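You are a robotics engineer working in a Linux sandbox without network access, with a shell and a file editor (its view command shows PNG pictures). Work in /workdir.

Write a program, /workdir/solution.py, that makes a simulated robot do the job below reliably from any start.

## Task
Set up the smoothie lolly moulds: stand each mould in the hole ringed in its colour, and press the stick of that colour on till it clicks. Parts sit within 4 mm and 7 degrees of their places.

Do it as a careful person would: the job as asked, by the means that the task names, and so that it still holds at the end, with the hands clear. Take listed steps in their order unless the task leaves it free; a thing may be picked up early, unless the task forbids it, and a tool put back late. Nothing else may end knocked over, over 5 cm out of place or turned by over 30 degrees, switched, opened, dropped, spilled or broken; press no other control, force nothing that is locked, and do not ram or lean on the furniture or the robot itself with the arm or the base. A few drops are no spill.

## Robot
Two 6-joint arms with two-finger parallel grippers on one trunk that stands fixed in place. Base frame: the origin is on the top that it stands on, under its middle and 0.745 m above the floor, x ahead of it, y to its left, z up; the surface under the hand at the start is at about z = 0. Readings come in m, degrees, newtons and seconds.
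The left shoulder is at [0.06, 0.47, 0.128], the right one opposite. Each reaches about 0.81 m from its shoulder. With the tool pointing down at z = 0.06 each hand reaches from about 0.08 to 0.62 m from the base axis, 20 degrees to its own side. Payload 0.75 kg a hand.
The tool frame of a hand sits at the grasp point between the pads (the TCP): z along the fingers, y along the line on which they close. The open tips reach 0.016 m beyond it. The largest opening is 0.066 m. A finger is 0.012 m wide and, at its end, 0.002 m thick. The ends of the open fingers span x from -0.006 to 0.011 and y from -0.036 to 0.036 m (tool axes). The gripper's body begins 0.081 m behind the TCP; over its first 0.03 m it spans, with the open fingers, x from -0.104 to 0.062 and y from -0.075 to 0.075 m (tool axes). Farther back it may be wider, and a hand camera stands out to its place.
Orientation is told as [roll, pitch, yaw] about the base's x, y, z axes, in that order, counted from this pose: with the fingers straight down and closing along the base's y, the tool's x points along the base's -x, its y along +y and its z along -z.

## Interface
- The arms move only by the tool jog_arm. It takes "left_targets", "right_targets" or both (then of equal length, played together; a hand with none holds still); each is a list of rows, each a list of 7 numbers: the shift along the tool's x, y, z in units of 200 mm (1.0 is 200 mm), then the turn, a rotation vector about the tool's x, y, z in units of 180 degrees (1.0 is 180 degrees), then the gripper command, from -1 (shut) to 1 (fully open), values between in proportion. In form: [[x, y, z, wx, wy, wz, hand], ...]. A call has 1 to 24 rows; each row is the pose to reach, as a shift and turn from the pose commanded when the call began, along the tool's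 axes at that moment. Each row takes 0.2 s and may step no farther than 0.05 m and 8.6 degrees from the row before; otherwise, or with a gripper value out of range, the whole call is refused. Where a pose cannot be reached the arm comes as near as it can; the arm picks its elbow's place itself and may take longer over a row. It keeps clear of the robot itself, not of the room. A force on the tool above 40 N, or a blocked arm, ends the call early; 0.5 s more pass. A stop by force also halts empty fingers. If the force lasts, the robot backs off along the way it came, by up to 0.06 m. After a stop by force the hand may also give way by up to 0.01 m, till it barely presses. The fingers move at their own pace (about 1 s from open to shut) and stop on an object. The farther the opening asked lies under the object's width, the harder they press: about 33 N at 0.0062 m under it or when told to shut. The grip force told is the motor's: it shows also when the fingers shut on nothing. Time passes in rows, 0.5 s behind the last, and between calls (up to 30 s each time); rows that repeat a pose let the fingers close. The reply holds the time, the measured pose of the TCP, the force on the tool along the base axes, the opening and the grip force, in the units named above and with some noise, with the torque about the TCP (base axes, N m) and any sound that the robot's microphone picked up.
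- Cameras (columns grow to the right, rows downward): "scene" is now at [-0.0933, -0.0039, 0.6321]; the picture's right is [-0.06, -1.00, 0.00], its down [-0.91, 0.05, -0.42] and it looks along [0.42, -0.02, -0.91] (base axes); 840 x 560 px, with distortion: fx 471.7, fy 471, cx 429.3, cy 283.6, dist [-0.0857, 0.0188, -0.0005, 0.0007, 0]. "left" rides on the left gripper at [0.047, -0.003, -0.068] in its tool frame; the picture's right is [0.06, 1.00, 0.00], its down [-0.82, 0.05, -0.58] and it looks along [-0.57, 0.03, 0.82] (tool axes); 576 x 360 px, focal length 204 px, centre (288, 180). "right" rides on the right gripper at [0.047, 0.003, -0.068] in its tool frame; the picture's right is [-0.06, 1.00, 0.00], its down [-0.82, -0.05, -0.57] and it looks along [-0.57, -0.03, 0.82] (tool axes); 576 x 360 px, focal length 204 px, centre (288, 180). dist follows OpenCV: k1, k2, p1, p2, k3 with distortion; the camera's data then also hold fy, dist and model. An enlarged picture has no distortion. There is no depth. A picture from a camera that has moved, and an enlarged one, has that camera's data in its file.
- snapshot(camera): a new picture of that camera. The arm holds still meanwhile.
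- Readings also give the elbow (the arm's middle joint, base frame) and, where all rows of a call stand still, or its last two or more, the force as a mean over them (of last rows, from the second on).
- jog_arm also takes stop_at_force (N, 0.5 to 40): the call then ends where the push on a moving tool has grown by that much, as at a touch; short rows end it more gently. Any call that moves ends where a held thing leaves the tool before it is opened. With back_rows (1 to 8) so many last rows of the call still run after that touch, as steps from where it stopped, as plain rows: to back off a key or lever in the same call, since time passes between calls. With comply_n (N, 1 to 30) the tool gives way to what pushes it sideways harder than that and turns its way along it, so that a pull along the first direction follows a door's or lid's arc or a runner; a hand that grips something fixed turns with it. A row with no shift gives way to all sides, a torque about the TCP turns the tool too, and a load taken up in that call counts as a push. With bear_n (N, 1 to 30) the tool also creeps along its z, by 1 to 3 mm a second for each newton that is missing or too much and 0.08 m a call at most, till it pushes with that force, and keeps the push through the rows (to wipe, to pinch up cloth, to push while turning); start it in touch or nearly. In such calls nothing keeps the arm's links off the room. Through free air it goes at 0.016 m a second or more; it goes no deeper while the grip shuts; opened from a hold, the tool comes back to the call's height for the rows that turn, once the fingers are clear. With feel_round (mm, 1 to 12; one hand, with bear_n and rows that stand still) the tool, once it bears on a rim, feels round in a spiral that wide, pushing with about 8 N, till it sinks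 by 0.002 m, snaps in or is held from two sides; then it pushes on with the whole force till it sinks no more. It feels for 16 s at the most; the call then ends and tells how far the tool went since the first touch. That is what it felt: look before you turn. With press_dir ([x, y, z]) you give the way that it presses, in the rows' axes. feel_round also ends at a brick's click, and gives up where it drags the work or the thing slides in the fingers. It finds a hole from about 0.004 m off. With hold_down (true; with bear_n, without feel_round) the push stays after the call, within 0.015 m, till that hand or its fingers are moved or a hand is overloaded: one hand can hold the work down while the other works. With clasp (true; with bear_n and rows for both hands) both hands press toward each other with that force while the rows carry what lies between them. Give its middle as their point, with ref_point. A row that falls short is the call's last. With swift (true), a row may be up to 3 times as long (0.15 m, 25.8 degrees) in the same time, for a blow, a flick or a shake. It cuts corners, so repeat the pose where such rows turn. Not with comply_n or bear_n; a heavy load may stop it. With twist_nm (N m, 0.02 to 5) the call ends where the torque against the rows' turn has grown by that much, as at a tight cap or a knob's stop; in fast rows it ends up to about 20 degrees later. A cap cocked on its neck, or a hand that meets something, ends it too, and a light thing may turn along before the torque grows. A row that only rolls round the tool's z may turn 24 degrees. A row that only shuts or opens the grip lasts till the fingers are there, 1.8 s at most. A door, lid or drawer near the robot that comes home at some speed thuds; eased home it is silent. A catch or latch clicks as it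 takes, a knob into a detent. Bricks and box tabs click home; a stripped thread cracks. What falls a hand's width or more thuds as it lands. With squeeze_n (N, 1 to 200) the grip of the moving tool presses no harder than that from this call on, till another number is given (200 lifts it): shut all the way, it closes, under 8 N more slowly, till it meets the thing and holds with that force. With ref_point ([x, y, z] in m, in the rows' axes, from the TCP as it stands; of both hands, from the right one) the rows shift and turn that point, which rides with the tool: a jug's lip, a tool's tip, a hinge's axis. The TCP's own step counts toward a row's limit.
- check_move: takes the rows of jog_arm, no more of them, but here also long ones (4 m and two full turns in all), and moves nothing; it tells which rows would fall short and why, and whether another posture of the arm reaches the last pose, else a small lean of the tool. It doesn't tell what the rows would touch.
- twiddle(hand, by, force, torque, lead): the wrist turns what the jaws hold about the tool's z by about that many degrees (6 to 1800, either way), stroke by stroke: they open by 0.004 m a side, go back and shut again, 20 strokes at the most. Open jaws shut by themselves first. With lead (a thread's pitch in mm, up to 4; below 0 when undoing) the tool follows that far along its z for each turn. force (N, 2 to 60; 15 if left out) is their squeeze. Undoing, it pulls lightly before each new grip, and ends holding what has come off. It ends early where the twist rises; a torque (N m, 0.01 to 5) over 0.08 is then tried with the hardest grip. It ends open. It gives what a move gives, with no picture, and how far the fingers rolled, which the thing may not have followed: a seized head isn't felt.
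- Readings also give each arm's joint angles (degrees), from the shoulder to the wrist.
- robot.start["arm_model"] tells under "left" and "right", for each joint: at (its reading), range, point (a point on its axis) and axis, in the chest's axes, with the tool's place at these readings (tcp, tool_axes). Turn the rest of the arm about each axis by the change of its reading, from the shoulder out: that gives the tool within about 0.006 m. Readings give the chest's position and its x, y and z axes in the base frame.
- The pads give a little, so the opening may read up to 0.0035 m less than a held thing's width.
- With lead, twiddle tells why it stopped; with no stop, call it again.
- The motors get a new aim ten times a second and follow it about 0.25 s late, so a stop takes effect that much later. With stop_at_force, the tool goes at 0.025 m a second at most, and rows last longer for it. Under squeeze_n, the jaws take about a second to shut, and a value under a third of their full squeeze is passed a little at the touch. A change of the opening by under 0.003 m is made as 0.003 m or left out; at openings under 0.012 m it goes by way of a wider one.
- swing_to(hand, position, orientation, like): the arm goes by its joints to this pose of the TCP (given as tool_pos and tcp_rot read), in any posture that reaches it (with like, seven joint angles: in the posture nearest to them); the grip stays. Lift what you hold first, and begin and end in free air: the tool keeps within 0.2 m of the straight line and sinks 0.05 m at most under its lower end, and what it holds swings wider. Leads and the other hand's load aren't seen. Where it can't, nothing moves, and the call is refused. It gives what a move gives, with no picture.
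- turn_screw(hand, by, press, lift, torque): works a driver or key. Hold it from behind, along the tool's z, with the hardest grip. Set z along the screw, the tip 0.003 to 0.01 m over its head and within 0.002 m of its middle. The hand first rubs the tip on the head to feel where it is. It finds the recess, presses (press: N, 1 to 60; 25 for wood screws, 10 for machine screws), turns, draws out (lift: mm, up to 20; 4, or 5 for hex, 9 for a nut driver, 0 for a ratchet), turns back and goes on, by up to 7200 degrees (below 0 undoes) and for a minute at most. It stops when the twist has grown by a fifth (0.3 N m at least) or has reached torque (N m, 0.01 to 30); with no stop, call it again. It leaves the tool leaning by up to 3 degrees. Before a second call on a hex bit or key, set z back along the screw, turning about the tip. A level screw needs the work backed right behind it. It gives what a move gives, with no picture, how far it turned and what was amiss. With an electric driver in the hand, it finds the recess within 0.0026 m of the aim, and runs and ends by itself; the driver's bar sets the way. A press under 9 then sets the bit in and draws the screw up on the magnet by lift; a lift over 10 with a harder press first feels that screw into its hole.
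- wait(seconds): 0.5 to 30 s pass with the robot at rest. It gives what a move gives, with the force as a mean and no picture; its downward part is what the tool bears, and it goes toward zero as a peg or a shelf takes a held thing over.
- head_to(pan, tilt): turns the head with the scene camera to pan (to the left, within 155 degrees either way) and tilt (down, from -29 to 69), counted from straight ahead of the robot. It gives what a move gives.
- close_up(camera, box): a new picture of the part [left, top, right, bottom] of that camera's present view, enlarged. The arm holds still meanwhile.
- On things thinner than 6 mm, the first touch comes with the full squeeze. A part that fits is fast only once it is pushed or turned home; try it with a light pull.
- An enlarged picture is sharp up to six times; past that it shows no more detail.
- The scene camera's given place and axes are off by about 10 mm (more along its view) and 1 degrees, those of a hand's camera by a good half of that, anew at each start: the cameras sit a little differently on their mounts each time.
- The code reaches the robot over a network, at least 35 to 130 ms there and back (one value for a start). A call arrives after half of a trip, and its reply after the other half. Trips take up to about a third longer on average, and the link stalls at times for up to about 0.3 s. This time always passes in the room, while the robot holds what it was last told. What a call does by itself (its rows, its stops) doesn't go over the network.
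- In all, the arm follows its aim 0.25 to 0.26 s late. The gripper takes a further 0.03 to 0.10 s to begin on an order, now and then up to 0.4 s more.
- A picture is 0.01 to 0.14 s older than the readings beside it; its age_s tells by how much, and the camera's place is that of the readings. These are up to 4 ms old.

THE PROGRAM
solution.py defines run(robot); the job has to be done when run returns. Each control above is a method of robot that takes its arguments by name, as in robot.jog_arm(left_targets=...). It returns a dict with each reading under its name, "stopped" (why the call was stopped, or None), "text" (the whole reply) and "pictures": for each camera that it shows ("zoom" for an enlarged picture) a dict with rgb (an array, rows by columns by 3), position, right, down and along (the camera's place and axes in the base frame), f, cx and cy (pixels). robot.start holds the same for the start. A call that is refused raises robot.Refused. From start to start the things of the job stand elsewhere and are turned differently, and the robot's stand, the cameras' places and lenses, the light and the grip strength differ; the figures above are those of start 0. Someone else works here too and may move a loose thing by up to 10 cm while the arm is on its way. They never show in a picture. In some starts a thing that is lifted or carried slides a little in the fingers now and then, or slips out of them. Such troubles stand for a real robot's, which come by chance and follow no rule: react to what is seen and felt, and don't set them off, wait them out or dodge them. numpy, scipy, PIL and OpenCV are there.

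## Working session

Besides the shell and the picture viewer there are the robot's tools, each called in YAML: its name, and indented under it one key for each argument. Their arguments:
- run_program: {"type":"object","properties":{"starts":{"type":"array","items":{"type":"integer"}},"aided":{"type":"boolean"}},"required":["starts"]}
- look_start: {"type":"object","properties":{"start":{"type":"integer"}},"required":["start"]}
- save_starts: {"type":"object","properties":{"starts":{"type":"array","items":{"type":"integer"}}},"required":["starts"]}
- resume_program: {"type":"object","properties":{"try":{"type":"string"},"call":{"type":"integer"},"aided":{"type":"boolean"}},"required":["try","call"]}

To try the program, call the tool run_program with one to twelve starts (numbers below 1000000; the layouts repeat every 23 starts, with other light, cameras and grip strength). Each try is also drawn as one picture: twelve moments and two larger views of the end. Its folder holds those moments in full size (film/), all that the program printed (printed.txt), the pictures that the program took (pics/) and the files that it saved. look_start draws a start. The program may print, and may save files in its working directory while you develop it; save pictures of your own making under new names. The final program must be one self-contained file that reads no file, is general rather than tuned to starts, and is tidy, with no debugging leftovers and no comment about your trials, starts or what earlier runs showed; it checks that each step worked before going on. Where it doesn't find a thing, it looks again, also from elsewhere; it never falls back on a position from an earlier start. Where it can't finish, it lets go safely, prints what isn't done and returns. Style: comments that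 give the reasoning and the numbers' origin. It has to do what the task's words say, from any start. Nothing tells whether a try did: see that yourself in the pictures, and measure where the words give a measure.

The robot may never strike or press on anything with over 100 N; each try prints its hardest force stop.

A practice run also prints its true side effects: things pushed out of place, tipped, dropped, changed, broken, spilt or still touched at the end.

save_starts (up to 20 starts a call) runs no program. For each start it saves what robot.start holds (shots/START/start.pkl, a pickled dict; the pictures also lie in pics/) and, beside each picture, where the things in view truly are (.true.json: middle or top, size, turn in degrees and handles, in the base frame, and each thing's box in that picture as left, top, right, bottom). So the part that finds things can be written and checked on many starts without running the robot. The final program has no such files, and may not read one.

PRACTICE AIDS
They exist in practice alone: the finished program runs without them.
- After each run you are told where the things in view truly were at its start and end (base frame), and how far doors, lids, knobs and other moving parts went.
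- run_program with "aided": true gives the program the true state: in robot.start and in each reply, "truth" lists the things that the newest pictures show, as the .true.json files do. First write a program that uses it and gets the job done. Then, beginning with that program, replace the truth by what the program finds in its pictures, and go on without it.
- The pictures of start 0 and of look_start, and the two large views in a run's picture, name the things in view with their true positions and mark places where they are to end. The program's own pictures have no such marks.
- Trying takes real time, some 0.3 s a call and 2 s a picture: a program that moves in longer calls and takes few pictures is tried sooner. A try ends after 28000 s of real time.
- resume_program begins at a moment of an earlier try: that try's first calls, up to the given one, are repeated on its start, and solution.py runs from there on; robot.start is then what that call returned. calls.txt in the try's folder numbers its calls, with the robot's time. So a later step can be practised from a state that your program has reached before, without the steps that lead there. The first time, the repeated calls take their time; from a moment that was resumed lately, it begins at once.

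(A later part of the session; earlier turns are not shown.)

run_program:
  starts: [5024,5025,5026,5027,5028,5029,5030,5031,5032,5033,5034]

```text
start 5024: the program ran to its end; ended at 601 s after 423 calls; force stops 0; side effects: none; picture: runs/036_start5024/film.png
truly, at the start (base frame, m): red lolly mould middle [0.412, 0.153, 0.055], turned -145.0 degrees; orange lolly mould middle [0.29, 0.328, 0.043], turned -150.0 degrees; yellow lolly mould middle [0.287, 0.182, 0.055], turned -156.0 degrees; green lolly mould middle [0.4, 0.229, 0.055], turned -157.0 degrees; blue lolly mould middle [0.101, 0.139, 0.018], turned -88.0 degrees; purple lolly mould middle [0.409, 0.323, 0.043], turned -128.0 degrees; red lolly stick middle [0.296, -0.285, 0.076], turned -102.0 degrees; orange lolly stick middle [0.371, -0.285, 0.076], turned -79.0 degrees; yellow lolly stick middle [0.221, -0.205, 0.076], turned -86.0 degrees; green lolly stick middle [0.221, -0.285, 0.076], turned -93.0 degrees; blue lolly stick middle [0.296, -0.205, 0.076], turned -100.0 degrees; purple lolly stick middle [0.371, -0.205, 0.076], turned -77.0 degrees; lolly stand middle [0.276, -0.03, 0.037], turned -90.0 degrees; grey drying board middle [0.296, -0.03, 0.039], turned -90.0 degrees; lolly leaflet middle [0.567, -0.04, 0.133], turned -89.0 degrees
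truly, at the end (base frame, m): red lolly mould middle [0.241, 0.039, 0.061], turned -133.0 degrees; orange lolly mould middle [0.242, -0.03, 0.061], turned 147.0 degrees; yellow lolly mould middle [0.243, -0.098, 0.061], turned 165.0 degrees; green lolly mould middle [0.309, 0.038, 0.061], turned 172.0 degrees; blue lolly mould middle [0.31, -0.03, 0.061], turned 1.0 degrees; purple lolly mould middle [0.31, -0.097, 0.061], turned -174.0 degrees; red lolly stick middle [0.241, 0.039, 0.097], turned -90.0 degrees; orange lolly stick middle [0.242, -0.03, 0.097], turned -90.0 degrees; yellow lolly stick middle [0.243, -0.098, 0.097], turned -90.0 degrees; green lolly stick middle [0.309, 0.038, 0.097], turned -91.0 degrees; blue lolly stick middle [0.31, -0.03, 0.097], turned -90.0 degrees; purple lolly stick middle [0.31, -0.097, 0.097], turned -90.0 degrees; green towel middle [0.361, -0.568, 0.021], its own corners [[0.401, -0.657, 0.001], [0.326, -0.655, 0.004], [0.271, -0.626, 0.003], [0.399, -0.492, 0.002]], 21% lying open
All six moulds stand in their holes, their sticks clicked on.

start 5025: the program ran to its end; ended at 619 s after 441 calls; force stops 0; side effects: none; picture: runs/036_start5025/film.png
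truly, at the start (base frame, m): red lolly mould middle [0.383, -0.113, 0.055], turned 6.0 degrees; orange lolly mould middle [0.124, 0.108, 0.043], turned -115.0 degrees; yellow lolly mould middle [0.311, 0.072, 0.055], turned -121.0 degrees; green lolly mould middle [0.415, 0.176, 0.055], turned 171.0 degrees; blue lolly mould middle [0.199, 0.046, 0.055], turned 95.0 degrees; purple lolly mould middle [0.331, 0.174, 0.055], turned -69.0 degrees; red lolly stick middle [0.296, -0.385, 0.076], turned -102.0 degrees; orange lolly stick middle [0.371, -0.385, 0.076], turned -79.0 degrees; yellow lolly stick middle [0.221, -0.305, 0.076], turned -86.0 degrees; green lolly stick middle [0.221, -0.385, 0.076], turned -93.0 degrees; blue lolly stick middle [0.296, -0.305, 0.076], turned -100.0 degrees; purple lolly stick middle [0.371, -0.305, 0.076], turned -77.0 degrees; lolly stand middle [0.276, -0.13, 0.037], turned -90.0 degrees; grey drying board middle [0.296, -0.13, 0.039], turned -90.0 degrees; lolly leaflet middle [0.565, -0.089, 0.133], turned -89.0 degrees; green towel middle [0.361, -0.668, 0.021], its own corners [[0.402, -0.756, 0.001], [0.326, -0.755, 0.004], [0.271, -0.726, 0.003], [0.399, -0.592, 0.002]], 21% lying open
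truly, at the end (base frame, m): red lolly mould middle [0.242, -0.062, 0.061], turned 4.0 degrees; orange lolly mould middle [0.242, -0.131, 0.061], turned -68.0 degrees; yellow lolly mould middle [0.243, -0.197, 0.061], turned -132.0 degrees; green lolly mould middle [0.31, -0.061, 0.061], turned 141.0 degrees; blue lolly mould middle [0.311, -0.129, 0.061], turned 15.0 degrees; purple lolly mould middle [0.31, -0.198, 0.061], turned 90.0 degrees; red lolly stick middle [0.242, -0.062, 0.097], turned -90.0 degrees; orange lolly stick middle [0.242, -0.131, 0.097], turned -90.0 degrees; yellow lolly stick middle [0.243, -0.197, 0.097], turned -90.0 degrees; green lolly stick middle [0.31, -0.061, 0.097], turned -90.0 degrees; blue lolly stick middle [0.311, -0.129, 0.097], turned -90.0 degrees; purple lolly stick middle [0.31, -0.198, 0.097], turned -90.0 degrees; green towel middle [0.361, -0.668, 0.021], its own corners [[0.402, -0.756, 0.001], [0.326, -0.755, 0.004], [0.271, -0.726, 0.003], [0.399, -0.592, 0.002]], 21% lying open; grey drying board middle [0.296, -0.13, 0.039], turned -90.0 degrees; lolly stand middle [0.276, -0.13, 0.037], turned -90.0 degrees
the left arm fell short of its aim
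All six moulds stand in their holes, their sticks clicked on.

start 5026: the program ran to its end; ended at 547 s after 359 calls; force stops 0; side effects: none; picture: runs/036_start5026/film.png
truly, at the start (base frame, m): red lolly mould middle [0.41, 0.001, 0.055], turned 145.0 degrees; orange lolly mould middle [0.146, 0.198, 0.043], turned -179.0 degrees; yellow lolly mould middle [0.391, -0.137, 0.055], turned -141.0 degrees; green lolly mould middle [0.418, 0.213, 0.055], turned -4.0 degrees; blue lolly mould middle [0.275, 0.129, 0.055], turned -115.0 degrees; purple lolly mould middle [0.33, 0.293, 0.018], turned -10.0 degrees; red lolly stick middle [0.296, -0.335, 0.076], turned -102.0 degrees; orange lolly stick middle [0.371, -0.335, 0.076], turned -79.0 degrees; yellow lolly stick middle [0.221, -0.255, 0.076], turned -86.0 degrees; green lolly stick middle [0.221, -0.335, 0.076], turned -93.0 degrees; blue lolly stick middle [0.296, -0.255, 0.076], turned -100.0 degrees; purple lolly stick middle [0.371, -0.255, 0.076], turned -77.0 degrees; lolly stand middle [0.276, -0.08, 0.037], turned -90.0 degrees; grey drying board middle [0.296, -0.08, 0.039], turned -90.0 degrees; lolly leaflet middle [0.574, -0.061, 0.133], turned -88.0 degrees; green towel middle [0.361, -0.618, 0.021], its own corners [[0.401, -0.707, 0.001], [0.326, -0.705, 0.004], [0.271, -0.676, 0.003], [0.399, -0.542, 0.002]], 21% lying open
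truly, at the end (base frame, m): red lolly mould middle [0.243, -0.011, 0.061], turned 160.0 degrees; orange lolly mould middle [0.242, -0.079, 0.061], turned 177.0 degrees; yellow lolly mould middle [0.243, -0.147, 0.061], turned -141.0 degrees; green lolly mould middle [0.31, -0.011, 0.061], turned -19.0 degrees; blue lolly mould middle [0.311, -0.079, 0.061], turned -121.0 degrees; purple lolly mould middle [0.311, -0.147, 0.061], turned -165.0 degrees; red lolly stick middle [0.243, -0.011, 0.097], turned -90.0 degrees; orange lolly stick middle [0.242, -0.079, 0.097], turned -90.0 degrees; yellow lolly stick middle [0.243, -0.147, 0.097], turned -90.0 degrees; green lolly stick middle [0.31, -0.011, 0.097], turned -90.0 degrees; blue lolly stick middle [0.311, -0.079, 0.097], turned -90.0 degrees; purple lolly stick middle [0.311, -0.147, 0.097], turned -90.0 degrees; green towel middle [0.361, -0.618, 0.021], its own corners [[0.401, -0.707, 0.001], [0.326, -0.705, 0.004], [0.271, -0.676, 0.003], [0.399, -0.542, 0.002]], 21% lying open
All six moulds stand in their holes, their sticks clicked on.

start 5027: the program ran to its end; ended at 591 s after 401 calls; force stops 0; side effects: none; picture: runs/036_start5027/film.png
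truly, at the start (base frame, m): red lolly mould middle [0.351, 0.123, 0.055], turned 160.0 degrees; orange lolly mould middle [0.174, 0.24, 0.055], turned 117.0 degrees; yellow lolly mould middle [0.4, 0.028, 0.055], turned 140.0 degrees; green lolly mould middle [0.387, 0.327, 0.018], turned 12.0 degrees; blue lolly mould middle [0.249, 0.142, 0.055], turned -9.0 degrees; purple lolly mould middle [0.319, 0.309, 0.043], turned -95.0 degrees; red lolly stick middle [0.296, -0.285, 0.076], turned -102.0 degrees; orange lolly stick middle [0.371, -0.285, 0.076], turned -79.0 degrees; yellow lolly stick middle [0.221, -0.205, 0.076], turned -86.0 degrees; green lolly stick middle [0.221, -0.285, 0.076], turned -93.0 degrees; blue lolly stick middle [0.296, -0.205, 0.076], turned -100.0 degrees; purple lolly stick middle [0.371, -0.205, 0.076], turned -77.0 degrees; lolly stand middle [0.276, -0.03, 0.037], turned -90.0 degrees; lolly leaflet middle [0.549, 0.008, 0.133], turned -91.0 degrees; grey drying board middle [0.296, -0.03, 0.039], turned -90.0 degrees
truly, at the end (base frame, m): red lolly mould middle [0.242, 0.039, 0.061], turned 165.0 degrees; orange lolly mould middle [0.243, -0.03, 0.061], turned 91.0 degrees; yellow lolly mould middle [0.243, -0.098, 0.061], turned 143.0 degrees; green lolly mould middle [0.311, 0.038, 0.061], turned 124.0 degrees; blue lolly mould middle [0.311, -0.03, 0.061], turned -8.0 degrees; purple lolly mould middle [0.31, -0.098, 0.061], turned -141.0 degrees; red lolly stick middle [0.242, 0.039, 0.097], turned -90.0 degrees; orange lolly stick middle [0.243, -0.03, 0.097], turned -90.0 degrees; yellow lolly stick middle [0.243, -0.098, 0.097], turned -90.0 degrees; green lolly stick middle [0.311, 0.038, 0.097], turned -90.0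 degrees; blue lolly stick middle [0.311, -0.03, 0.097], turned -90.0 degrees; purple lolly stick middle [0.31, -0.098, 0.097], turned -90.0 degrees; green towel middle [0.361, -0.568, 0.021], its own corners [[0.401, -0.657, 0.001], [0.326, -0.655, 0.004], [0.271, -0.626, 0.003], [0.399, -0.492, 0.002]], 21% lying open
All six moulds stand in their holes, their sticks clicked on.

start 5028: the program ran to its end; ended at 561 s after 439 calls; force stops 0; side effects: none; picture: runs/036_start5028/film.png
truly, at the start (base frame, m): red lolly mould middle [0.284, 0.157, 0.055], turned 165.0 degrees; orange lolly mould middle [0.156, 0.295, 0.043], turned -165.0 degrees; yellow lolly mould middle [0.35, -0.021, 0.055], turned -31.0 degrees; green lolly mould middle [0.395, 0.291, 0.043], turned 145.0 degrees; blue lolly mould middle [0.171, 0.17, 0.055], turned 22.0 degrees; purple lolly mould middle [0.305, 0.309, 0.043], turned -151.0 degrees; red lolly stick middle [0.246, -0.285, 0.076], turned -102.0 degrees; orange lolly stick middle [0.321, -0.285, 0.076], turned -79.0 degrees; yellow lolly stick middle [0.171, -0.205, 0.076], turned -86.0 degrees; green lolly stick middle [0.171, -0.285, 0.076], turned -93.0 degrees; blue lolly stick middle [0.246, -0.205, 0.076], turned -100.0 degrees; purple lolly stick middle [0.321, -0.205, 0.076], turned -77.0 degrees; lolly stand middle [0.226, -0.03, 0.037], turned -90.0 degrees; grey drying board middle [0.246, -0.03, 0.039], turned -90.0 degrees; lolly leaflet middle [0.516, -0.037, 0.133], turned -94.0 degrees
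truly, at the end (base frame, m): red lolly mould middle [0.191, 0.038, 0.061], turned 72.0 degrees; orange lolly mould middle [0.192, -0.03, 0.061], turned -161.0 degrees; yellow lolly mould middle [0.192, -0.097, 0.061], turned 48.0 degrees; green lolly mould middle [0.261, 0.039, 0.061], turned 107.0 degrees; blue lolly mould middle [0.261, -0.03, 0.061], turned 21.0 degrees; purple lolly mould middle [0.26, -0.098, 0.061], turned 134.0 degrees; red lolly stick middle [0.191, 0.038, 0.097], turned -90.0 degrees; orange lolly stick middle [0.192, -0.03, 0.097], turned -91.0 degrees; yellow lolly stick middle [0.192, -0.097, 0.097], turned -91.0 degrees; green lolly stick middle [0.261, 0.039, 0.097], turned -91.0 degrees; blue lolly stick middle [0.261, -0.03, 0.097], turned -90.0 degrees; purple lolly stick middle [0.26, -0.098, 0.097], turned -90.0 degrees; green towel middle [0.311, -0.568, 0.021], its own corners [[0.352, -0.656, 0.001], [0.276, -0.655, 0.004], [0.221, -0.626, 0.003], [0.349, -0.492, 0.002]], 21% lying open
All six moulds stand in their holes, their sticks clicked on.

start 5029: the program ran to its end; ended at 590 s after 426 calls; force stops 0; side effects: none; picture: runs/036_start5029/film.png
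truly, at the start (base frame, m): red lolly mould middle [0.362, 0.117, 0.055], turned -10.0 degrees; orange lolly mould middle [0.172, 0.33, 0.018], turned 5.0 degrees; yellow lolly mould middle [0.345, -0.011, 0.055], turned 55.0 degrees; green lolly mould middle [0.363, 0.214, 0.055], turned 102.0 degrees; blue lolly mould middle [0.18, 0.178, 0.055], turned -123.0 degrees; purple lolly mould middle [0.281, 0.195, 0.055], turned 88.0 degrees; red lolly stick middle [0.246, -0.285, 0.076], turned -102.0 degrees; orange lolly stick middle [0.321, -0.285, 0.076], turned -79.0 degrees; yellow lolly stick middle [0.171, -0.205, 0.076], turned -86.0 degrees; green lolly stick middle [0.171, -0.285, 0.076], turned -93.0 degrees; blue lolly stick middle [0.246, -0.205, 0.076], turned -100.0 degrees; purple lolly stick middle [0.321, -0.205, 0.076], turned -77.0 degrees; lolly leaflet middle [0.512, 0.087, 0.133], turned -90.0 degrees; lolly stand middle [0.226, -0.03, 0.037], turned -90.0 degrees; grey drying board middle [0.246, -0.03, 0.039], turned -90.0 degrees
truly, at the end (base frame, m): red lolly mould middle [0.192, 0.038, 0.061], turned -100.0 degrees; orange lolly mould middle [0.191, -0.029, 0.061], turned -15.0 degrees; yellow lolly mould middle [0.193, -0.098, 0.061], turned 93.0 degrees; green lolly mould middle [0.26, 0.039, 0.061], turned 88.0 degrees; blue lolly mould middle [0.261, -0.029, 0.061], turned -122.0 degrees; purple lolly mould middle [0.261, -0.097, 0.061], turned 37.0 degrees; red lolly stick middle [0.192, 0.038, 0.097], turned -91.0 degrees; orange lolly stick middle [0.191, -0.029, 0.097], turned -91.0 degrees; yellow lolly stick middle [0.193, -0.098, 0.097], turned -90.0 degrees; green lolly stick middle [0.26, 0.039, 0.097], turned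 -90.0 degrees; blue lolly stick middle [0.261, -0.029, 0.097], turned -90.0 degrees; purple lolly stick middle [0.261, -0.097, 0.097], turned -90.0 degrees; green towel middle [0.311, -0.568, 0.021], its own corners [[0.351, -0.657, 0.001], [0.276, -0.655, 0.004], [0.221, -0.626, 0.003], [0.349, -0.492, 0.002]], 21% lying open
All six moulds stand in their holes, their sticks clicked on.

start 5030: the program ran to its end; ended at 711 s after 526 calls; force stops 0; side effects: none; picture: runs/036_start5030/film.png
truly, at the start (base frame, m): red lolly mould middle [0.355, 0.085, 0.055], turned 87.0 degrees; orange lolly mould middle [0.181, 0.391, 0.018], turned -8.0 degrees; yellow lolly mould middle [0.355, 0.004, 0.055], turned -36.0 degrees; green lolly mould middle [0.317, 0.255, 0.055], turned -173.0 degrees; blue lolly mould middle [0.062, 0.194, 0.018], turned 91.0 degrees; purple lolly mould middle [0.39, 0.344, 0.043], turned 92.0 degrees; red lolly stick middle [0.246, -0.235, 0.076], turned -102.0 degrees; orange lolly stick middle [0.321, -0.235, 0.076], turned -79.0 degrees; yellow lolly stick middle [0.171, -0.155, 0.076], turned -86.0 degrees; green lolly stick middle [0.171, -0.235, 0.076], turned -93.0 degrees; blue lolly stick middle [0.246, -0.155, 0.076], turned -100.0 degrees; purple lolly stick middle [0.321, -0.155, 0.076], turned -77.0 degrees; green towel middle [0.311, -0.518, 0.021], its own corners [[0.351, -0.607, 0.001], [0.276, -0.605, 0.004], [0.221, -0.576, 0.003], [0.349, -0.442, 0.002]], 21% lying open; lolly stand middle [0.226, 0.02, 0.037], turned -90.0 degrees; lolly leaflet middle [0.511, 0.0, 0.133], turned -89.0 degrees; grey drying board middle [0.246, 0.02, 0.039], turned -90.0 degrees
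truly, at the end (base frame, m): red lolly mould middle [0.192, 0.089, 0.061], turned 54.0 degrees; orange lolly mould middle [0.193, 0.021, 0.061], turned 16.0 degrees; yellow lolly mould middle [0.193, -0.048, 0.061], turned 43.0 degrees; green lolly mould middle [0.261, 0.089, 0.061], turned 167.0 degrees; blue lolly mould middle [0.261, 0.021, 0.061], turned 134.0 degrees; purple lolly mould middle [0.261, -0.048, 0.061], turned 29.0 degrees; red lolly stick middle [0.192, 0.089, 0.097], turned -90.0 degrees; orange lolly stick middle [0.193, 0.021, 0.097], turned -91.0 degrees; yellow lolly stick middle [0.193, -0.048, 0.097], turned -90.0 degrees; green lolly stick middle [0.261, 0.089, 0.097], turned -91.0 degrees; blue lolly stick middle [0.261, 0.021, 0.097], turned -90.0 degrees; purple lolly stick middle [0.261, -0.048, 0.097], turned -90.0 degrees; green towel middle [0.311, -0.518, 0.021], its own corners [[0.351, -0.607, 0.001], [0.276, -0.605, 0.004], [0.221, -0.576, 0.003], [0.349, -0.442, 0.002]], 21% lying open
the orange mould cannot be set down there as it sits in the fingers
there is no place to put the orange mould down
All six moulds stand in their holes, their sticks clicked on.

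start 5031: the program ran to its end; ended at 553 s after 452 calls; force stops 0; side effects: none; picture: runs/036_start5031/film.png
truly, at the start (base frame, m): red lolly mould middle [0.317, 0.237, 0.055], turned -1.0 degrees; orange lolly mould middle [0.283, 0.404, 0.043], turned -24.0 degrees; yellow lolly mould middle [0.403, 0.11, 0.055], turned 40.0 degrees; green lolly mould middle [0.364, 0.299, 0.055], turned 75.0 degrees; blue lolly mould middle [0.196, 0.264, 0.055], turned -104.0 degrees; purple lolly mould middle [0.448, 0.343, 0.043], turned 141.0 degrees; red lolly stick middle [0.296, -0.185, 0.076], turned -102.0 degrees; orange lolly stick middle [0.371, -0.185, 0.076], turned -79.0 degrees; yellow lolly stick middle [0.221, -0.105, 0.076], turned -86.0 degrees; green lolly stick middle [0.221, -0.185, 0.076], turned -93.0 degrees; blue lolly stick middle [0.296, -0.105, 0.076], turned -100.0 degrees; purple lolly stick middle [0.371, -0.105, 0.076], turned -77.0 degrees; lolly stand middle [0.276, 0.07, 0.037], turned -90.0 degrees; grey drying board middle [0.296, 0.07, 0.039], turned -90.0 degrees; lolly leaflet middle [0.567, 0.042, 0.133], turned -88.0 degrees; green towel middle [0.361, -0.468, 0.021], its own corners [[0.402, -0.556, 0.001], [0.326, -0.555, 0.004], [0.271, -0.526, 0.003], [0.399, -0.392, 0.002]], 21% lying open
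truly, at the end (base frame, m): red lolly mould middle [0.243, 0.138, 0.061], turned -11.0 degrees; orange lolly mould middle [0.242, 0.071, 0.061], turned -52.0 degrees; yellow lolly mould middle [0.243, 0.003, 0.061], turned 37.0 degrees; green lolly mould middle [0.31, 0.137, 0.061], turned 48.0 degrees; blue lolly mould middle [0.311, 0.071, 0.061], turned -108.0 degrees; purple lolly mould middle [0.31, 0.003, 0.061], turned 94.0 degrees; red lolly stick middle [0.243, 0.138, 0.097], turned -90.0 degrees; orange lolly stick middle [0.242, 0.071, 0.097], turned -90.0 degrees; yellow lolly stick middle [0.243, 0.003, 0.097], turned -90.0 degrees; green lolly stick middle [0.309, 0.137, 0.097], turned -90.0 degrees; blue lolly stick middle [0.311, 0.071, 0.097], turned -91.0 degrees; purple lolly stick middle [0.31, 0.003, 0.097], turned -90.0 degrees; green towel middle [0.361, -0.468, 0.021], its own corners [[0.402, -0.556, 0.001], [0.326, -0.555, 0.004], [0.271, -0.526, 0.003], [0.399, -0.392, 0.002]], 21% lying open
All six moulds stand in their holes, their sticks clicked on.

start 5032: the program ran to its end; ended at 684 s after 574 calls; force stops 0; side effects: none; picture: runs/036_start5032/film.png
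truly, at the start (base frame, m): red lolly mould middle [0.344, 0.145, 0.055], turned 112.0 degrees; orange lolly mould middle [0.224, 0.431, 0.018], turned 6.0 degrees; yellow lolly mould middle [0.301, 0.232, 0.055], turned -146.0 degrees; green lolly mould middle [0.302, 0.369, 0.055], turned 141.0 degrees; blue lolly mould middle [0.173, 0.277, 0.055], turned 66.0 degrees; purple lolly mould middle [0.441, 0.333, 0.018], turned 64.0 degrees; red lolly stick middle [0.246, -0.185, 0.076], turned -102.0 degrees; orange lolly stick middle [0.321, -0.185, 0.076], turned -79.0 degrees; yellow lolly stick middle [0.171, -0.105, 0.076], turned -86.0 degrees; green lolly stick middle [0.171, -0.185, 0.076], turned -93.0 degrees; blue lolly stick middle [0.246, -0.105, 0.076], turned -100.0 degrees; purple lolly stick middle [0.321, -0.105, 0.076], turned -77.0 degrees; lolly leaflet middle [0.517, 0.098, 0.133], turned -94.0 degrees; grey drying board middle [0.246, 0.07, 0.039], turned -90.0 degrees; lolly stand middle [0.226, 0.07, 0.037], turned -90.0 degrees; green towel middle [0.311, -0.468, 0.021], its own corners [[0.351, -0.557, 0.001], [0.276, -0.555, 0.004], [0.221, -0.526, 0.003], [0.349, -0.392, 0.002]], 21% lying open
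truly, at the end (base frame, m): red lolly mould middle [0.193, 0.138, 0.061], turned 107.0 degrees; orange lolly mould middle [0.191, 0.07, 0.061], turned 136.0 degrees; yellow lolly mould middle [0.191, 0.002, 0.061], turned 113.0 degrees; green lolly mould middle [0.26, 0.138, 0.061], turned 109.0 degrees; blue lolly mould middle [0.26, 0.07, 0.061], turned 62.0 degrees; purple lolly mould middle [0.259, 0.003, 0.061], turned -136.0 degrees; red lolly stick middle [0.193, 0.138, 0.097], turned -90.0 degrees; orange lolly stick middle [0.191, 0.07, 0.097], turned -91.0 degrees; yellow lolly stick middle [0.191, 0.002, 0.097], turned -91.0 degrees; green lolly stick middle [0.26, 0.138, 0.097], turned -91.0 degrees; blue lolly stick middle [0.26, 0.07, 0.097], turned -90.0 degrees; purple lolly stick middle [0.259, 0.003, 0.097], turned -90.0 degrees; green towel middle [0.311, -0.468, 0.021], its own corners [[0.351, -0.557, 0.001], [0.276, -0.555, 0.004], [0.221, -0.526, 0.003], [0.349, -0.392, 0.002]], 21% lying open
All six moulds stand in their holes, their sticks clicked on.

start 5033: the program ran to its end; ended at 544 s after 385 calls; force stops 0; side effects: none; picture: runs/036_start5033/film.png
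truly, at the start (base frame, m): red lolly mould middle [0.401, -0.04, 0.055], turned -145.0 degrees; orange lolly mould middle [0.183, 0.162, 0.055], turned 32.0 degrees; yellow lolly mould middle [0.344, 0.072, 0.055], turned 49.0 degrees; green lolly mould middle [0.419, 0.266, 0.043], turned -145.0 degrees; blue lolly mould middle [0.17, 0.084, 0.055], turned -22.0 degrees; purple lolly mould middle [0.306, 0.253, 0.043], turned 72.0 degrees; red lolly stick middle [0.296, -0.335, 0.076], turned -102.0 degrees; orange lolly stick middle [0.371, -0.335, 0.076], turned -79.0 degrees; yellow lolly stick middle [0.221, -0.255, 0.076], turned -86.0 degrees; green lolly stick middle [0.221, -0.335, 0.076], turned -93.0 degrees; blue lolly stick middle [0.296, -0.255, 0.076], turned -100.0 degrees; purple lolly stick middle [0.371, -0.255, 0.076], turned -77.0 degrees; lolly stand middle [0.276, -0.08, 0.037], turned -90.0 degrees; grey drying board middle [0.296, -0.08, 0.039], turned -90.0 degrees; lolly leaflet middle [0.549, -0.034, 0.133], turned -89.0 degrees; green towel middle [0.361, -0.618, 0.021], its own corners [[0.402, -0.706, 0.001], [0.326, -0.705, 0.004], [0.271, -0.676, 0.003], [0.399, -0.542, 0.002]], 21% lying open
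truly, at the end (base frame, m): red lolly mould middle [0.241, -0.012, 0.061], turned -108.0 degrees; orange lolly mould middle [0.241, -0.08, 0.061], turned 15.0 degrees; yellow lolly mould middle [0.243, -0.148, 0.061], turned 49.0 degrees; green lolly mould middle [0.311, -0.011, 0.061], turned -176.0 degrees; blue lolly mould middle [0.31, -0.08, 0.061], turned 11.0 degrees; purple lolly mould middle [0.31, -0.147, 0.061], turned 11.0 degrees; red lolly stick middle [0.241, -0.012, 0.097], turned -90.0 degrees; orange lolly stick middle [0.241, -0.08, 0.097], turned -90.0 degrees; yellow lolly stick middle [0.243, -0.148, 0.097], turned -90.0 degrees; green lolly stick middle [0.311, -0.011, 0.097], turned -90.0 degrees; blue lolly stick middle [0.31, -0.08, 0.097], turned -90.0 degrees; purple lolly stick middle [0.31, -0.147, 0.097], turned -90.0 degrees; green towel middle [0.361, -0.618, 0.021], its own corners [[0.402, -0.706, 0.001], [0.326, -0.705, 0.004], [0.271, -0.676, 0.003], [0.399, -0.542, 0.002]], 21% lying open
All six moulds stand in their holes, their sticks clicked on.

start 5034: the program ran to its end; ended at 548 s after 412 calls; force stops 0; side effects: none; picture: runs/036_start5034/film.png
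truly, at the start (base frame, m): red lolly mould middle [0.341, 0.078, 0.055], turned -169.0 degrees; orange lolly mould middle [0.105, 0.352, 0.043], turned 88.0 degrees; yellow lolly mould middle [0.348, -0.02, 0.055], turned 136.0 degrees; green lolly mould middle [0.382, 0.353, 0.043], turned -57.0 degrees; blue lolly mould middle [0.19, 0.191, 0.055], turned -123.0 degrees; purple lolly mould middle [0.36, 0.25, 0.055], turned -118.0 degrees; red lolly stick middle [0.246, -0.235, 0.076], turned -102.0 degrees; orange lolly stick middle [0.321, -0.235, 0.076], turned -79.0 degrees; yellow lolly stick middle [0.171, -0.155, 0.076], turned -86.0 degrees; green lolly stick middle [0.171, -0.235, 0.076], turned -93.0 degrees; blue lolly stick middle [0.246, -0.155, 0.076], turned -100.0 degrees; purple lolly stick middle [0.321, -0.155, 0.076], turned -77.0 degrees; green towel middle [0.311, -0.518, 0.021], its own corners [[0.351, -0.607, 0.001], [0.276, -0.605, 0.004], [0.221, -0.576, 0.003], [0.349, -0.442, 0.002]], 21% lying open; lolly stand middle [0.226, 0.02, 0.037], turned -90.0 degrees; grey drying board middle [0.246, 0.02, 0.039], turned -90.0 degrees; lolly leaflet middle [0.504, -0.059, 0.133], turned -91.0 degrees
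truly, at the end (base frame, m): red lolly mould middle [0.192, 0.088, 0.061], turned 118.0 degrees; orange lolly mould middle [0.192, 0.021, 0.061], turned 174.0 degrees; yellow lolly mould middle [0.192, -0.047, 0.061], turned -137.0 degrees; green lolly mould middle [0.26, 0.089, 0.061], turned -105.0 degrees; blue lolly mould middle [0.261, 0.021, 0.061], turned -133.0 degrees; purple lolly mould middle [0.261, -0.048, 0.061], turned -164.0 degrees; red lolly stick middle [0.192, 0.088, 0.097], turned -91.0 degrees; orange lolly stick middle [0.192, 0.021, 0.097], turned -90.0 degrees; yellow lolly stick middle [0.192, -0.047, 0.097], turned -90.0 degrees; green lolly stick middle [0.26, 0.089, 0.097], turned -90.0 degrees; blue lolly stick middle [0.261, 0.021, 0.097], turned -91.0 degrees; purple lolly stick middle [0.261, -0.048, 0.097], turned -91.0 degrees; green towel middle [0.311, -0.518, 0.021], its own corners [[0.351, -0.607, 0.001], [0.276, -0.605, 0.004], [0.221, -0.576, 0.003], [0.349, -0.442, 0.002]], 21% lying open
All six moulds stand in their holes, their sticks clicked on.
```

```bash
cd /workdir && md5sum solution.py dev/final_v9.py && ls runs/036_start5025 runs/036_start5030 && cat runs/036_start5025/printed.txt && echo ---- && cat runs/036_start5030/printed.txt && grep -n "fell short" solution.py
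```

```text
800aa32bee50b360a1a29cc60bcb575f  solution.py
800aa32bee50b360a1a29cc60bcb575f  dev/final_v9.py
runs/036_start5025:
calls.txt
film
film.png
pics
printed.txt
solution.py

runs/036_start5030:
calls.txt
film
film.png
pics
printed.txt
solution.py
the left arm fell short of its aim
All six moulds stand in their holes, their sticks clicked on.
----
the orange mould cannot be set down there as it sits in the fingers
there is no place to put the orange mould down
All six moulds stand in their holes, their sticks clicked on.
891:                raise Setback(f"the {self.side} arm fell short of its aim")
```

```bash
cd /workdir && wc -l runs/036_start5025/calls.txt && cut -c1-220 runs/036_start5025/calls.txt | head -150
```

```text
441 runs/036_start5025/calls.txt
1 1.8 s jog_arm
2 4.0 s jog_arm
3 4.0 s snapshot
4 4.2 s close_up
5 4.6 s snapshot
6 4.7 s close_up
7 5.4 s close_up
8 6.3 s close_up
9 7.3 s close_up
10 10.2 s close_up
11 11.6 s close_up
12 12.6 s close_up
13 13.7 s close_up
14 15.2 s close_up
15 16.8 s close_up
16 20.9 s close_up
17 22.8 s close_up
18 24.2 s close_up
19 30.1 s jog_arm
20 30.2 s snapshot
21 35.5 s jog_arm
22 36.5 s jog_arm
23 36.6 s snapshot
24 39.9 s jog_arm
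25 40.0 s snapshot
26 42.3 s jog_arm
27 42.4 s snapshot
28 45.3 s jog_arm
29 45.4 s snapshot
30 47.6 s jog_arm
31 47.6 s snapshot
32 50.8 s jog_arm
33 50.9 s snapshot
34 56.7 s jog_arm
35 56.8 s snapshot
36 57.0 s close_up
37 60.8 s jog_arm
38 60.9 s snapshot
39 66.3 s jog_arm
40 69.3 s jog_arm
41 69.3 s snapshot
42 72.3 s jog_arm
43 72.4 s snapshot
44 76.3 s jog_arm
45 76.5 s snapshot
46 81.9 s jog_arm
47 82.9 s jog_arm
48 83.0 s snapshot
49 88.3 s jog_arm
50 88.4 s snapshot
51 92.6 s jog_arm
52 92.6 s snapshot
53 98.8 s jog_arm
54 101.0 s jog_arm
55 101.1 s snapshot
56 101.2 s close_up
57 107.0 s jog_arm
58 108.7 s jog_arm
59 108.8 s snapshot
60 110.4 s jog_arm
61 110.5 s snapshot
62 111.5 s jog_arm
63 113.1 s jog_arm
64 115.1 s jog_arm
65 117.5 s jog_arm
66 117.6 s snapshot
67 123.0 s jog_arm
68 126.1 s jog_arm
69 126.4 s snapshot
70 127.4 s jog_arm
71 129.2 s jog_arm
72 130.8 s wait
73 132.7 s jog_arm
74 132.8 s snapshot
75 138.3 s jog_arm
76 141.2 s jog_arm
77 141.3 s snapshot
78 142.3 s jog_arm
79 145.3 s jog_arm
80 146.3 s jog_arm
81 147.2 s jog_arm
82 148.2 s jog_arm
83 149.6 s jog_arm
84 151.7 s jog_arm
85 151.8 s snapshot
86 153.3 s jog_arm
87 158.6 s jog_arm
88 161.8 s jog_arm
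89 161.9 s snapshot
90 161.9 s close_up
91 162.2 s close_up
92 162.3 s close_up
93 162.5 s close_up
94 162.6 s close_up
95 162.8 s close_up
96 162.9 s close_up
97 163.0 s close_up
98 163.1 s close_up
99 163.2 s close_up
100 163.4 s close_up
101 163.5 s close_up
102 163.6 s close_up
103 168.4 s jog_arm
104 168.4 s snapshot
105 170.1 s jog_arm
106 170.2 s snapshot
107 171.8 s jog_arm
108 173.8 s jog_arm
109 176.2 s jog_arm
110 176.2 s snapshot
111 179.2 s jog_arm
112 179.2 s snapshot
113 180.2 s jog_arm
114 181.8 s jog_arm
115 182.8 s jog_arm
116 184.2 s jog_arm
117 186.3 s jog_arm
118 186.4 s snapshot
119 192.3 s jog_arm
120 193.2 s jog_arm
121 198.5 s jog_arm
122 199.8 s jog_arm
123 199.9 s snapshot
124 201.6 s jog_arm
125 201.6 s snapshot
126 202.7 s jog_arm
127 204.2 s jog_arm
128 205.2 s jog_arm
129 207.0 s jog_arm
130 209.2 s jog_arm
131 209.2 s snapshot
132 213.5 s jog_arm
133 213.6 s snapshot
134 214.7 s jog_arm
135 216.4 s jog_arm
136 216.5 s snapshot
137 217.6 s jog_arm
138 218.5 s jog_arm
139 219.9 s jog_arm
140 221.3 s jog_arm
141 223.5 s jog_arm
142 223.5 s snapshot
143 228.2 s jog_arm
144 228.2 s snapshot
145 229.9 s jog_arm
146 229.9 s snapshot
147 231.0 s jog_arm
148 232.0 s jog_arm
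149 233.5 s jog_arm
150 234.5 s jog_arm
```

View /workdir/runs/036_start5025/film.png

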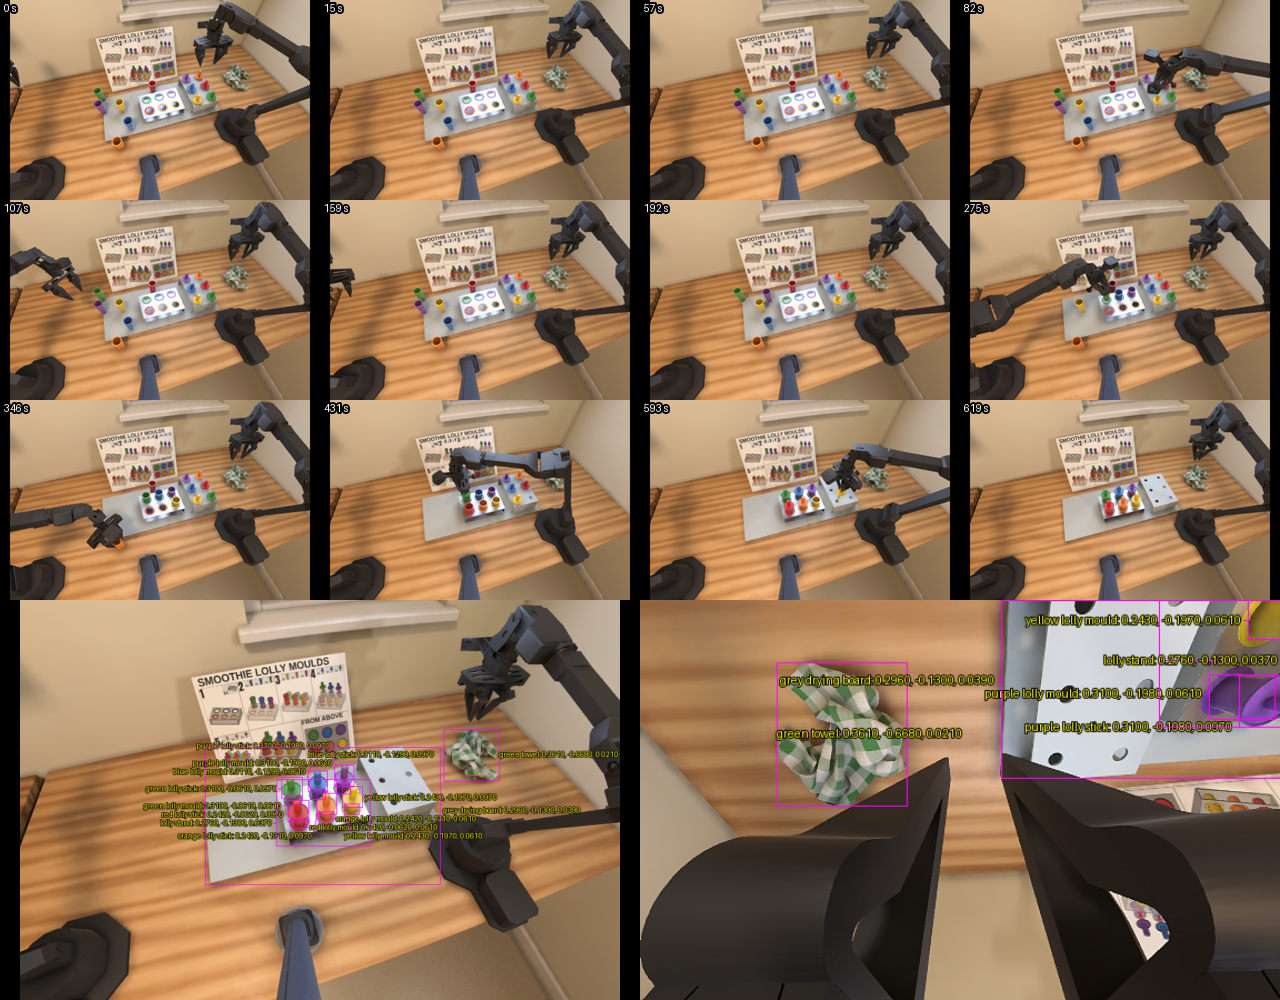

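View /workdir/runs/036_start5030/film.png

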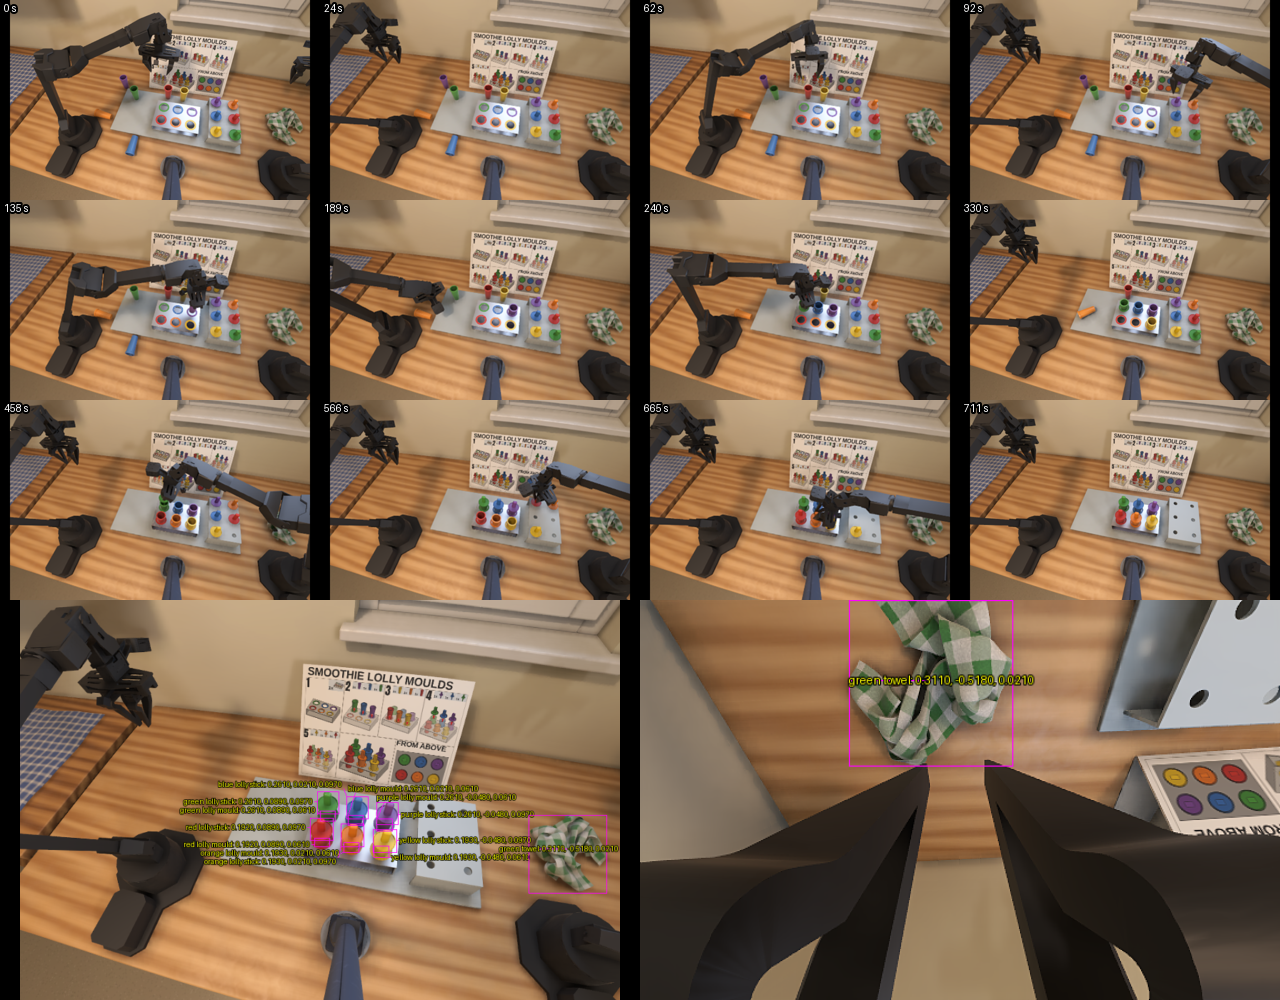

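```bash
cd /workdir && sed -n 835,935p solution.py; ls runs/036_start5025/pics | grep png | tr '\n' ' '; echo; ls runs/036_start5030/pics | grep png | tr '\n' ' '
```

```text
        It may be off by 8 mm along its view and by half that across; the search goes four times as far.
        """
        for view in views:
            view.pose, view.blinds = self.told_mount, []
        fingers, fits = Fingers(self.opening), []
        for view in views[:3]:
            tries = [slide_onto(view, fingers, frame(None, self.told_mount[:3, 2] * depth), (), 0.016)
                     for depth in np.linspace(-0.032, 0.032, 17)]
            for start, _ in sorted(tries, key=lambda attempt: -attempt[1])[:3]:
                fits.append(fit(views, fingers, np.eye(4), (0.5, 0.5, 0.008, 0.008), start=start, reach=0.005))
        best = max(fits, key=lambda found: found.quality)
        if best.good(0.7):
            self.mount = inverse(best.pose) @ self.told_mount
        return best.good(0.7)

    def slack(self, joints):
        """How far each joint's aim must lead before friction lets go, in degrees.

        Four fifths of the dead band that shows when a joint is moved slowly to and fro, so that
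        corrections never overshoot. The shoulder's friction grows with the arm's reach.
        """
        wrist = self.chain.forward(joints)[1][4] - self.shoulder
        return np.array([0.10, 0.1 + 1.3 * math.hypot(wrist[0], wrist[1]), 0.28, 0.08, 0.13, 0.08])

    def jog(self, poses, base, **options):
        """One call: told poses as rows that count from the pose now commanded."""
        grip = float(np.clip(2 * self.aim_opening / FULL_OPENING - 1, -1, 1))
        steps = [inverse(base) @ pose for pose in poses]
        rows = [np.r_[step[:3, 3] / 0.2, turn_vector(step[:3, :3]) / math.pi, grip].tolist() for step in steps]
        return self.link.call("jog_arm", **{self.side + "_targets": rows}, **options)

    def follow(self, path, tolerance=0.035):
        """Goes through a list of joint postures, leading each moving joint by its friction.

        A tool that ends farther than the tolerance from its aim has met something.
        """
        for first in range(0, len(path), 22):
            start, lead = self.joints, self.lag
            before, aims = start, []
            for joints in path[first:first + 22]:
                change = joints - before
                lead = np.where(np.abs(change) > 0.02, np.sign(change) * self.slack(joints), lead)
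                aims.append(joints + lead)
                before = joints
            poses = [self.chain.pose(aim) for aim in aims]
            reply = self.jog(poses + poses[-1:], self.chain.pose(start + self.lag))
            now = self.joints
            slack = self.slack(now)
            pulled = (now - start) * np.sign(lead) > 0.15
            self.lag = np.where(pulled, lead, np.clip(aims[-1] - now, -slack, slack))
            if reply["stopped"]:
                self.lag = np.zeros(6)
                raise Setback(f"the {self.side} arm was stopped: {reply['stopped']}")
            if np.linalg.norm(self.chain.pose(now)[:3, 3] - self.chain.pose(before)[:3, 3]) > tolerance:
                self.lag = aims[-1] - now
                raise Setback(f"the {self.side} arm fell short of its aim")

    def line(self, start, joints, end, step):
        """Joint postures along a straight line between two poses, or None."""
        shift, spin = end[:3, 3] - start[:3, 3], turn_vector(end[:3, :3] @ start[:3, :3].T)
        count = int(max(np.linalg.norm(shift) / step, math.degrees(np.linalg.norm(spin)) / 5)) + 1
        path = []
        for share in np.arange(1, count + 1) / count:
            after = self.solve(frame(turn(spin * share) @ start[:3, :3], start[:3, 3] + shift * share))
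            if after is None or np.abs(after - joints).max() > 30:
                return None
            path.append(after)
            joints = after
        return path

    def glide(self, pose, step, tolerance=0.035):
        path = self.line(self.pose, self.joints, pose, step)
        if path is None:
            raise Setback(f"the {self.side} arm cannot reach that way")
        self.follow(path, tolerance)

    def settle(self, pose, point=(0, 0, 0), level=0.0006, height=0.0015, rounds=5):
        """Creeps up on a pose till the given point of the tool is that near its place."""
        for _ in range(rounds):
            joints, now = self.joints, self.pose
            miss = apply(pose, point) - apply(now, point)
            spin = turn_vector(pose[:3, :3] @ now[:3, :3].T)
            if math.hypot(miss[0], miss[1]) < level and abs(miss[2]) < height and np.linalg.norm(spin) < 0.02:
                break
            _, points, axes = self.chain.forward(joints)
            weights = 1 / np.r_[level, level, height, 0.015, 0.015, 0.015]
            jacobian = np.r_[np.cross(axes, apply(now, point) - points).T, axes.T] * math.radians(1) * weights[:, None]
            wanted = np.r_[miss, spin] * weights
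            # A joint that has to turn back through its friction lands less surely, so it is
            # left out of a small correction if the others can make up for it.
            step = np.linalg.solve(jacobian.T @ jacobian + 0.05 * np.eye(6), jacobian.T @ wanted)
            cost = 0.3 + 8 * np.abs(np.sign(step) * self.slack(joints) - self.lag) ** 2 / (0.05 + step ** 2)
            if np.linalg.norm(miss) < 0.005:
                step = np.linalg.solve(jacobian.T @ jacobian + np.diag(cost), jacobian.T @ wanted)
            step[np.abs(step) < 0.03] = 0
            count = int(max(np.linalg.norm(miss) / 0.015, np.abs(step).max() / 3)) + 1
            self.follow([joints + step * (i + 1) / count for i in range(count)])

    def grip(self, opening, rows=3, **options):
        self.aim_opening = opening
000_left.png 000_right.png 000_scene.png 003_scene.png 004_zoom.png 005_scene.png 006_zoom.png 007_zoom.png 008_zoom.png 009_zoom.png 010_zoom.png 012_zoom.png 013_zoom.png 014_zoom.png 015_zoom.png 017_zoom.png 018_zoom.png 020_zoom.png 021_zoom.png 024_left.png 028_left.png 030_left.png 033_left.png 035_left.png 038_left.png 040_left.png 043_scene.png 044_zoom.png 046_right.png 050_right.png 053_right.png 055_right.png 059_right.png 062_right.png 064_right.png 068_scene.png 069_zoom.png 073_left.png 075_left.png 081_left.png 085_left.png 091_left.png 095_left.png 104_left.png 109_scene.png 110_zoom.png 111_zoom.png 112_zoom.png 113_zoom.png 114_zoom.png 115_zoom.png 116_zoom.png 117_zoom.png 118_zoom.png 119_zoom.png 120_zoom.png 121_zoom.png 122_zoom.png 124_left.png 126_left.png 131_left.png 133_left.png 140_left.png 146_right.png 148_right.png 155_right.png 158_right.png 161_right.png 167_right.png 170_right.png 172_right.png 180_right.png 183_right.png 186_right.png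 192_right.png 196_left.png 198_left.png 202_left.png 205_left.png 209_left.png 217_left.png 223_right.png 225_right.png 233_right.png 235_right.png 239_right.png 246_right.png 250_left.png 252_left.png 259_left.png 261_left.png 268_left.png 276_left.png 280_right.png 282_right.png 289_right.png 291_right.png 294_right.png 298_right.png 311_right.png 313_right.png 318_right.png 321_right.png 328_right.png 337_right.png 339_right.png 341_right.png 348_right.png 350_right.png 352_right.png 359_right.png 361_right.png 363_right.png 369_right.png 371_right.png 374_right.png 385_right.png 391_right.png 393_right.png 399_right.png 401_right.png 406_right.png 418_right.png 420_right.png 422_right.png 427_right.png 430_right.png 434_right.png 445_right.png 453_right.png 455_right.png 460_right.png 462_right.png 465_right.png 475_right.png 477_scene.png 478_zoom.png 479_zoom.png 480_zoom.png 481_zoom.png 482_zoom.png 483_zoom.png 484_zoom.png 
000_left.png 000_right.png 000_scene.png 004_scene.png 005_zoom.png 006_scene.png 007_zoom.png 008_zoom.png 009_zoom.png 010_zoom.png 011_zoom.png 013_zoom.png 014_zoom.png 015_zoom.png 016_zoom.png 017_zoom.png 019_zoom.png 020_zoom.png 022_zoom.png 023_zoom.png 025_zoom.png 026_zoom.png 028_zoom.png 029_zoom.png 031_zoom.png 034_left.png 038_left.png 041_left.png 043_left.png 046_left.png 048_left.png 051_left.png 054_scene.png 055_zoom.png 058_right.png 062_right.png 064_right.png 067_right.png 069_right.png 072_right.png 074_right.png 077_scene.png 078_zoom.png 080_left.png 082_left.png 088_left.png 091_left.png 094_left.png 102_left.png 117_left.png 119_left.png 124_left.png 127_left.png 134_left.png 142_left.png 145_left.png 149_left.png 154_left.png 159_left.png 164_left.png 167_left.png 169_left.png 175_left.png 177_left.png 179_left.png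 189_left.png 194_right.png 196_right.png 204_right.png 208_right.png 211_right.png 218_right.png 240_left.png 242_left.png 247_left.png 250_left.png 260_scene.png 261_zoom.png 262_zoom.png 263_zoom.png 264_zoom.png 265_zoom.png 266_zoom.png 267_zoom.png 268_zoom.png 269_zoom.png 270_zoom.png 271_zoom.png 272_zoom.png 273_zoom.png 302_left.png 304_left.png 309_left.png 314_left.png 319_left.png 336_left.png 338_left.png 342_left.png 346_left.png 353_left.png 357_left.png 359_left.png 361_left.png 367_left.png 369_left.png 374_left.png 379_left.png 385_right.png 387_right.png 392_right.png 394_right.png 400_right.png 409_right.png 411_right.png 413_right.png 420_right.png 422_right.png 425_right.png 438_right.png 440_right.png 442_right.png 448_right.png 450_right.png 454_right.png 463_right.png 465_right.png 467_right.png 472_right.png 474_right.png 482_right.png 486_left.png 488_left.png 495_left.png 499_left.png 502_left.png 513_left.png 518_right.png 520_right.png 524_right.png 527_right.png 530_right.png 540_right.png 542_right.png 544_right.png 550_right.png 552_right.png 554_right.png 566_right.png 568_scene.png 569_zoom.png 570_zoom.png 571_zoom.png 572_zoom.png 573_zoom.png 574_zoom.png 575_zoom.png 
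```

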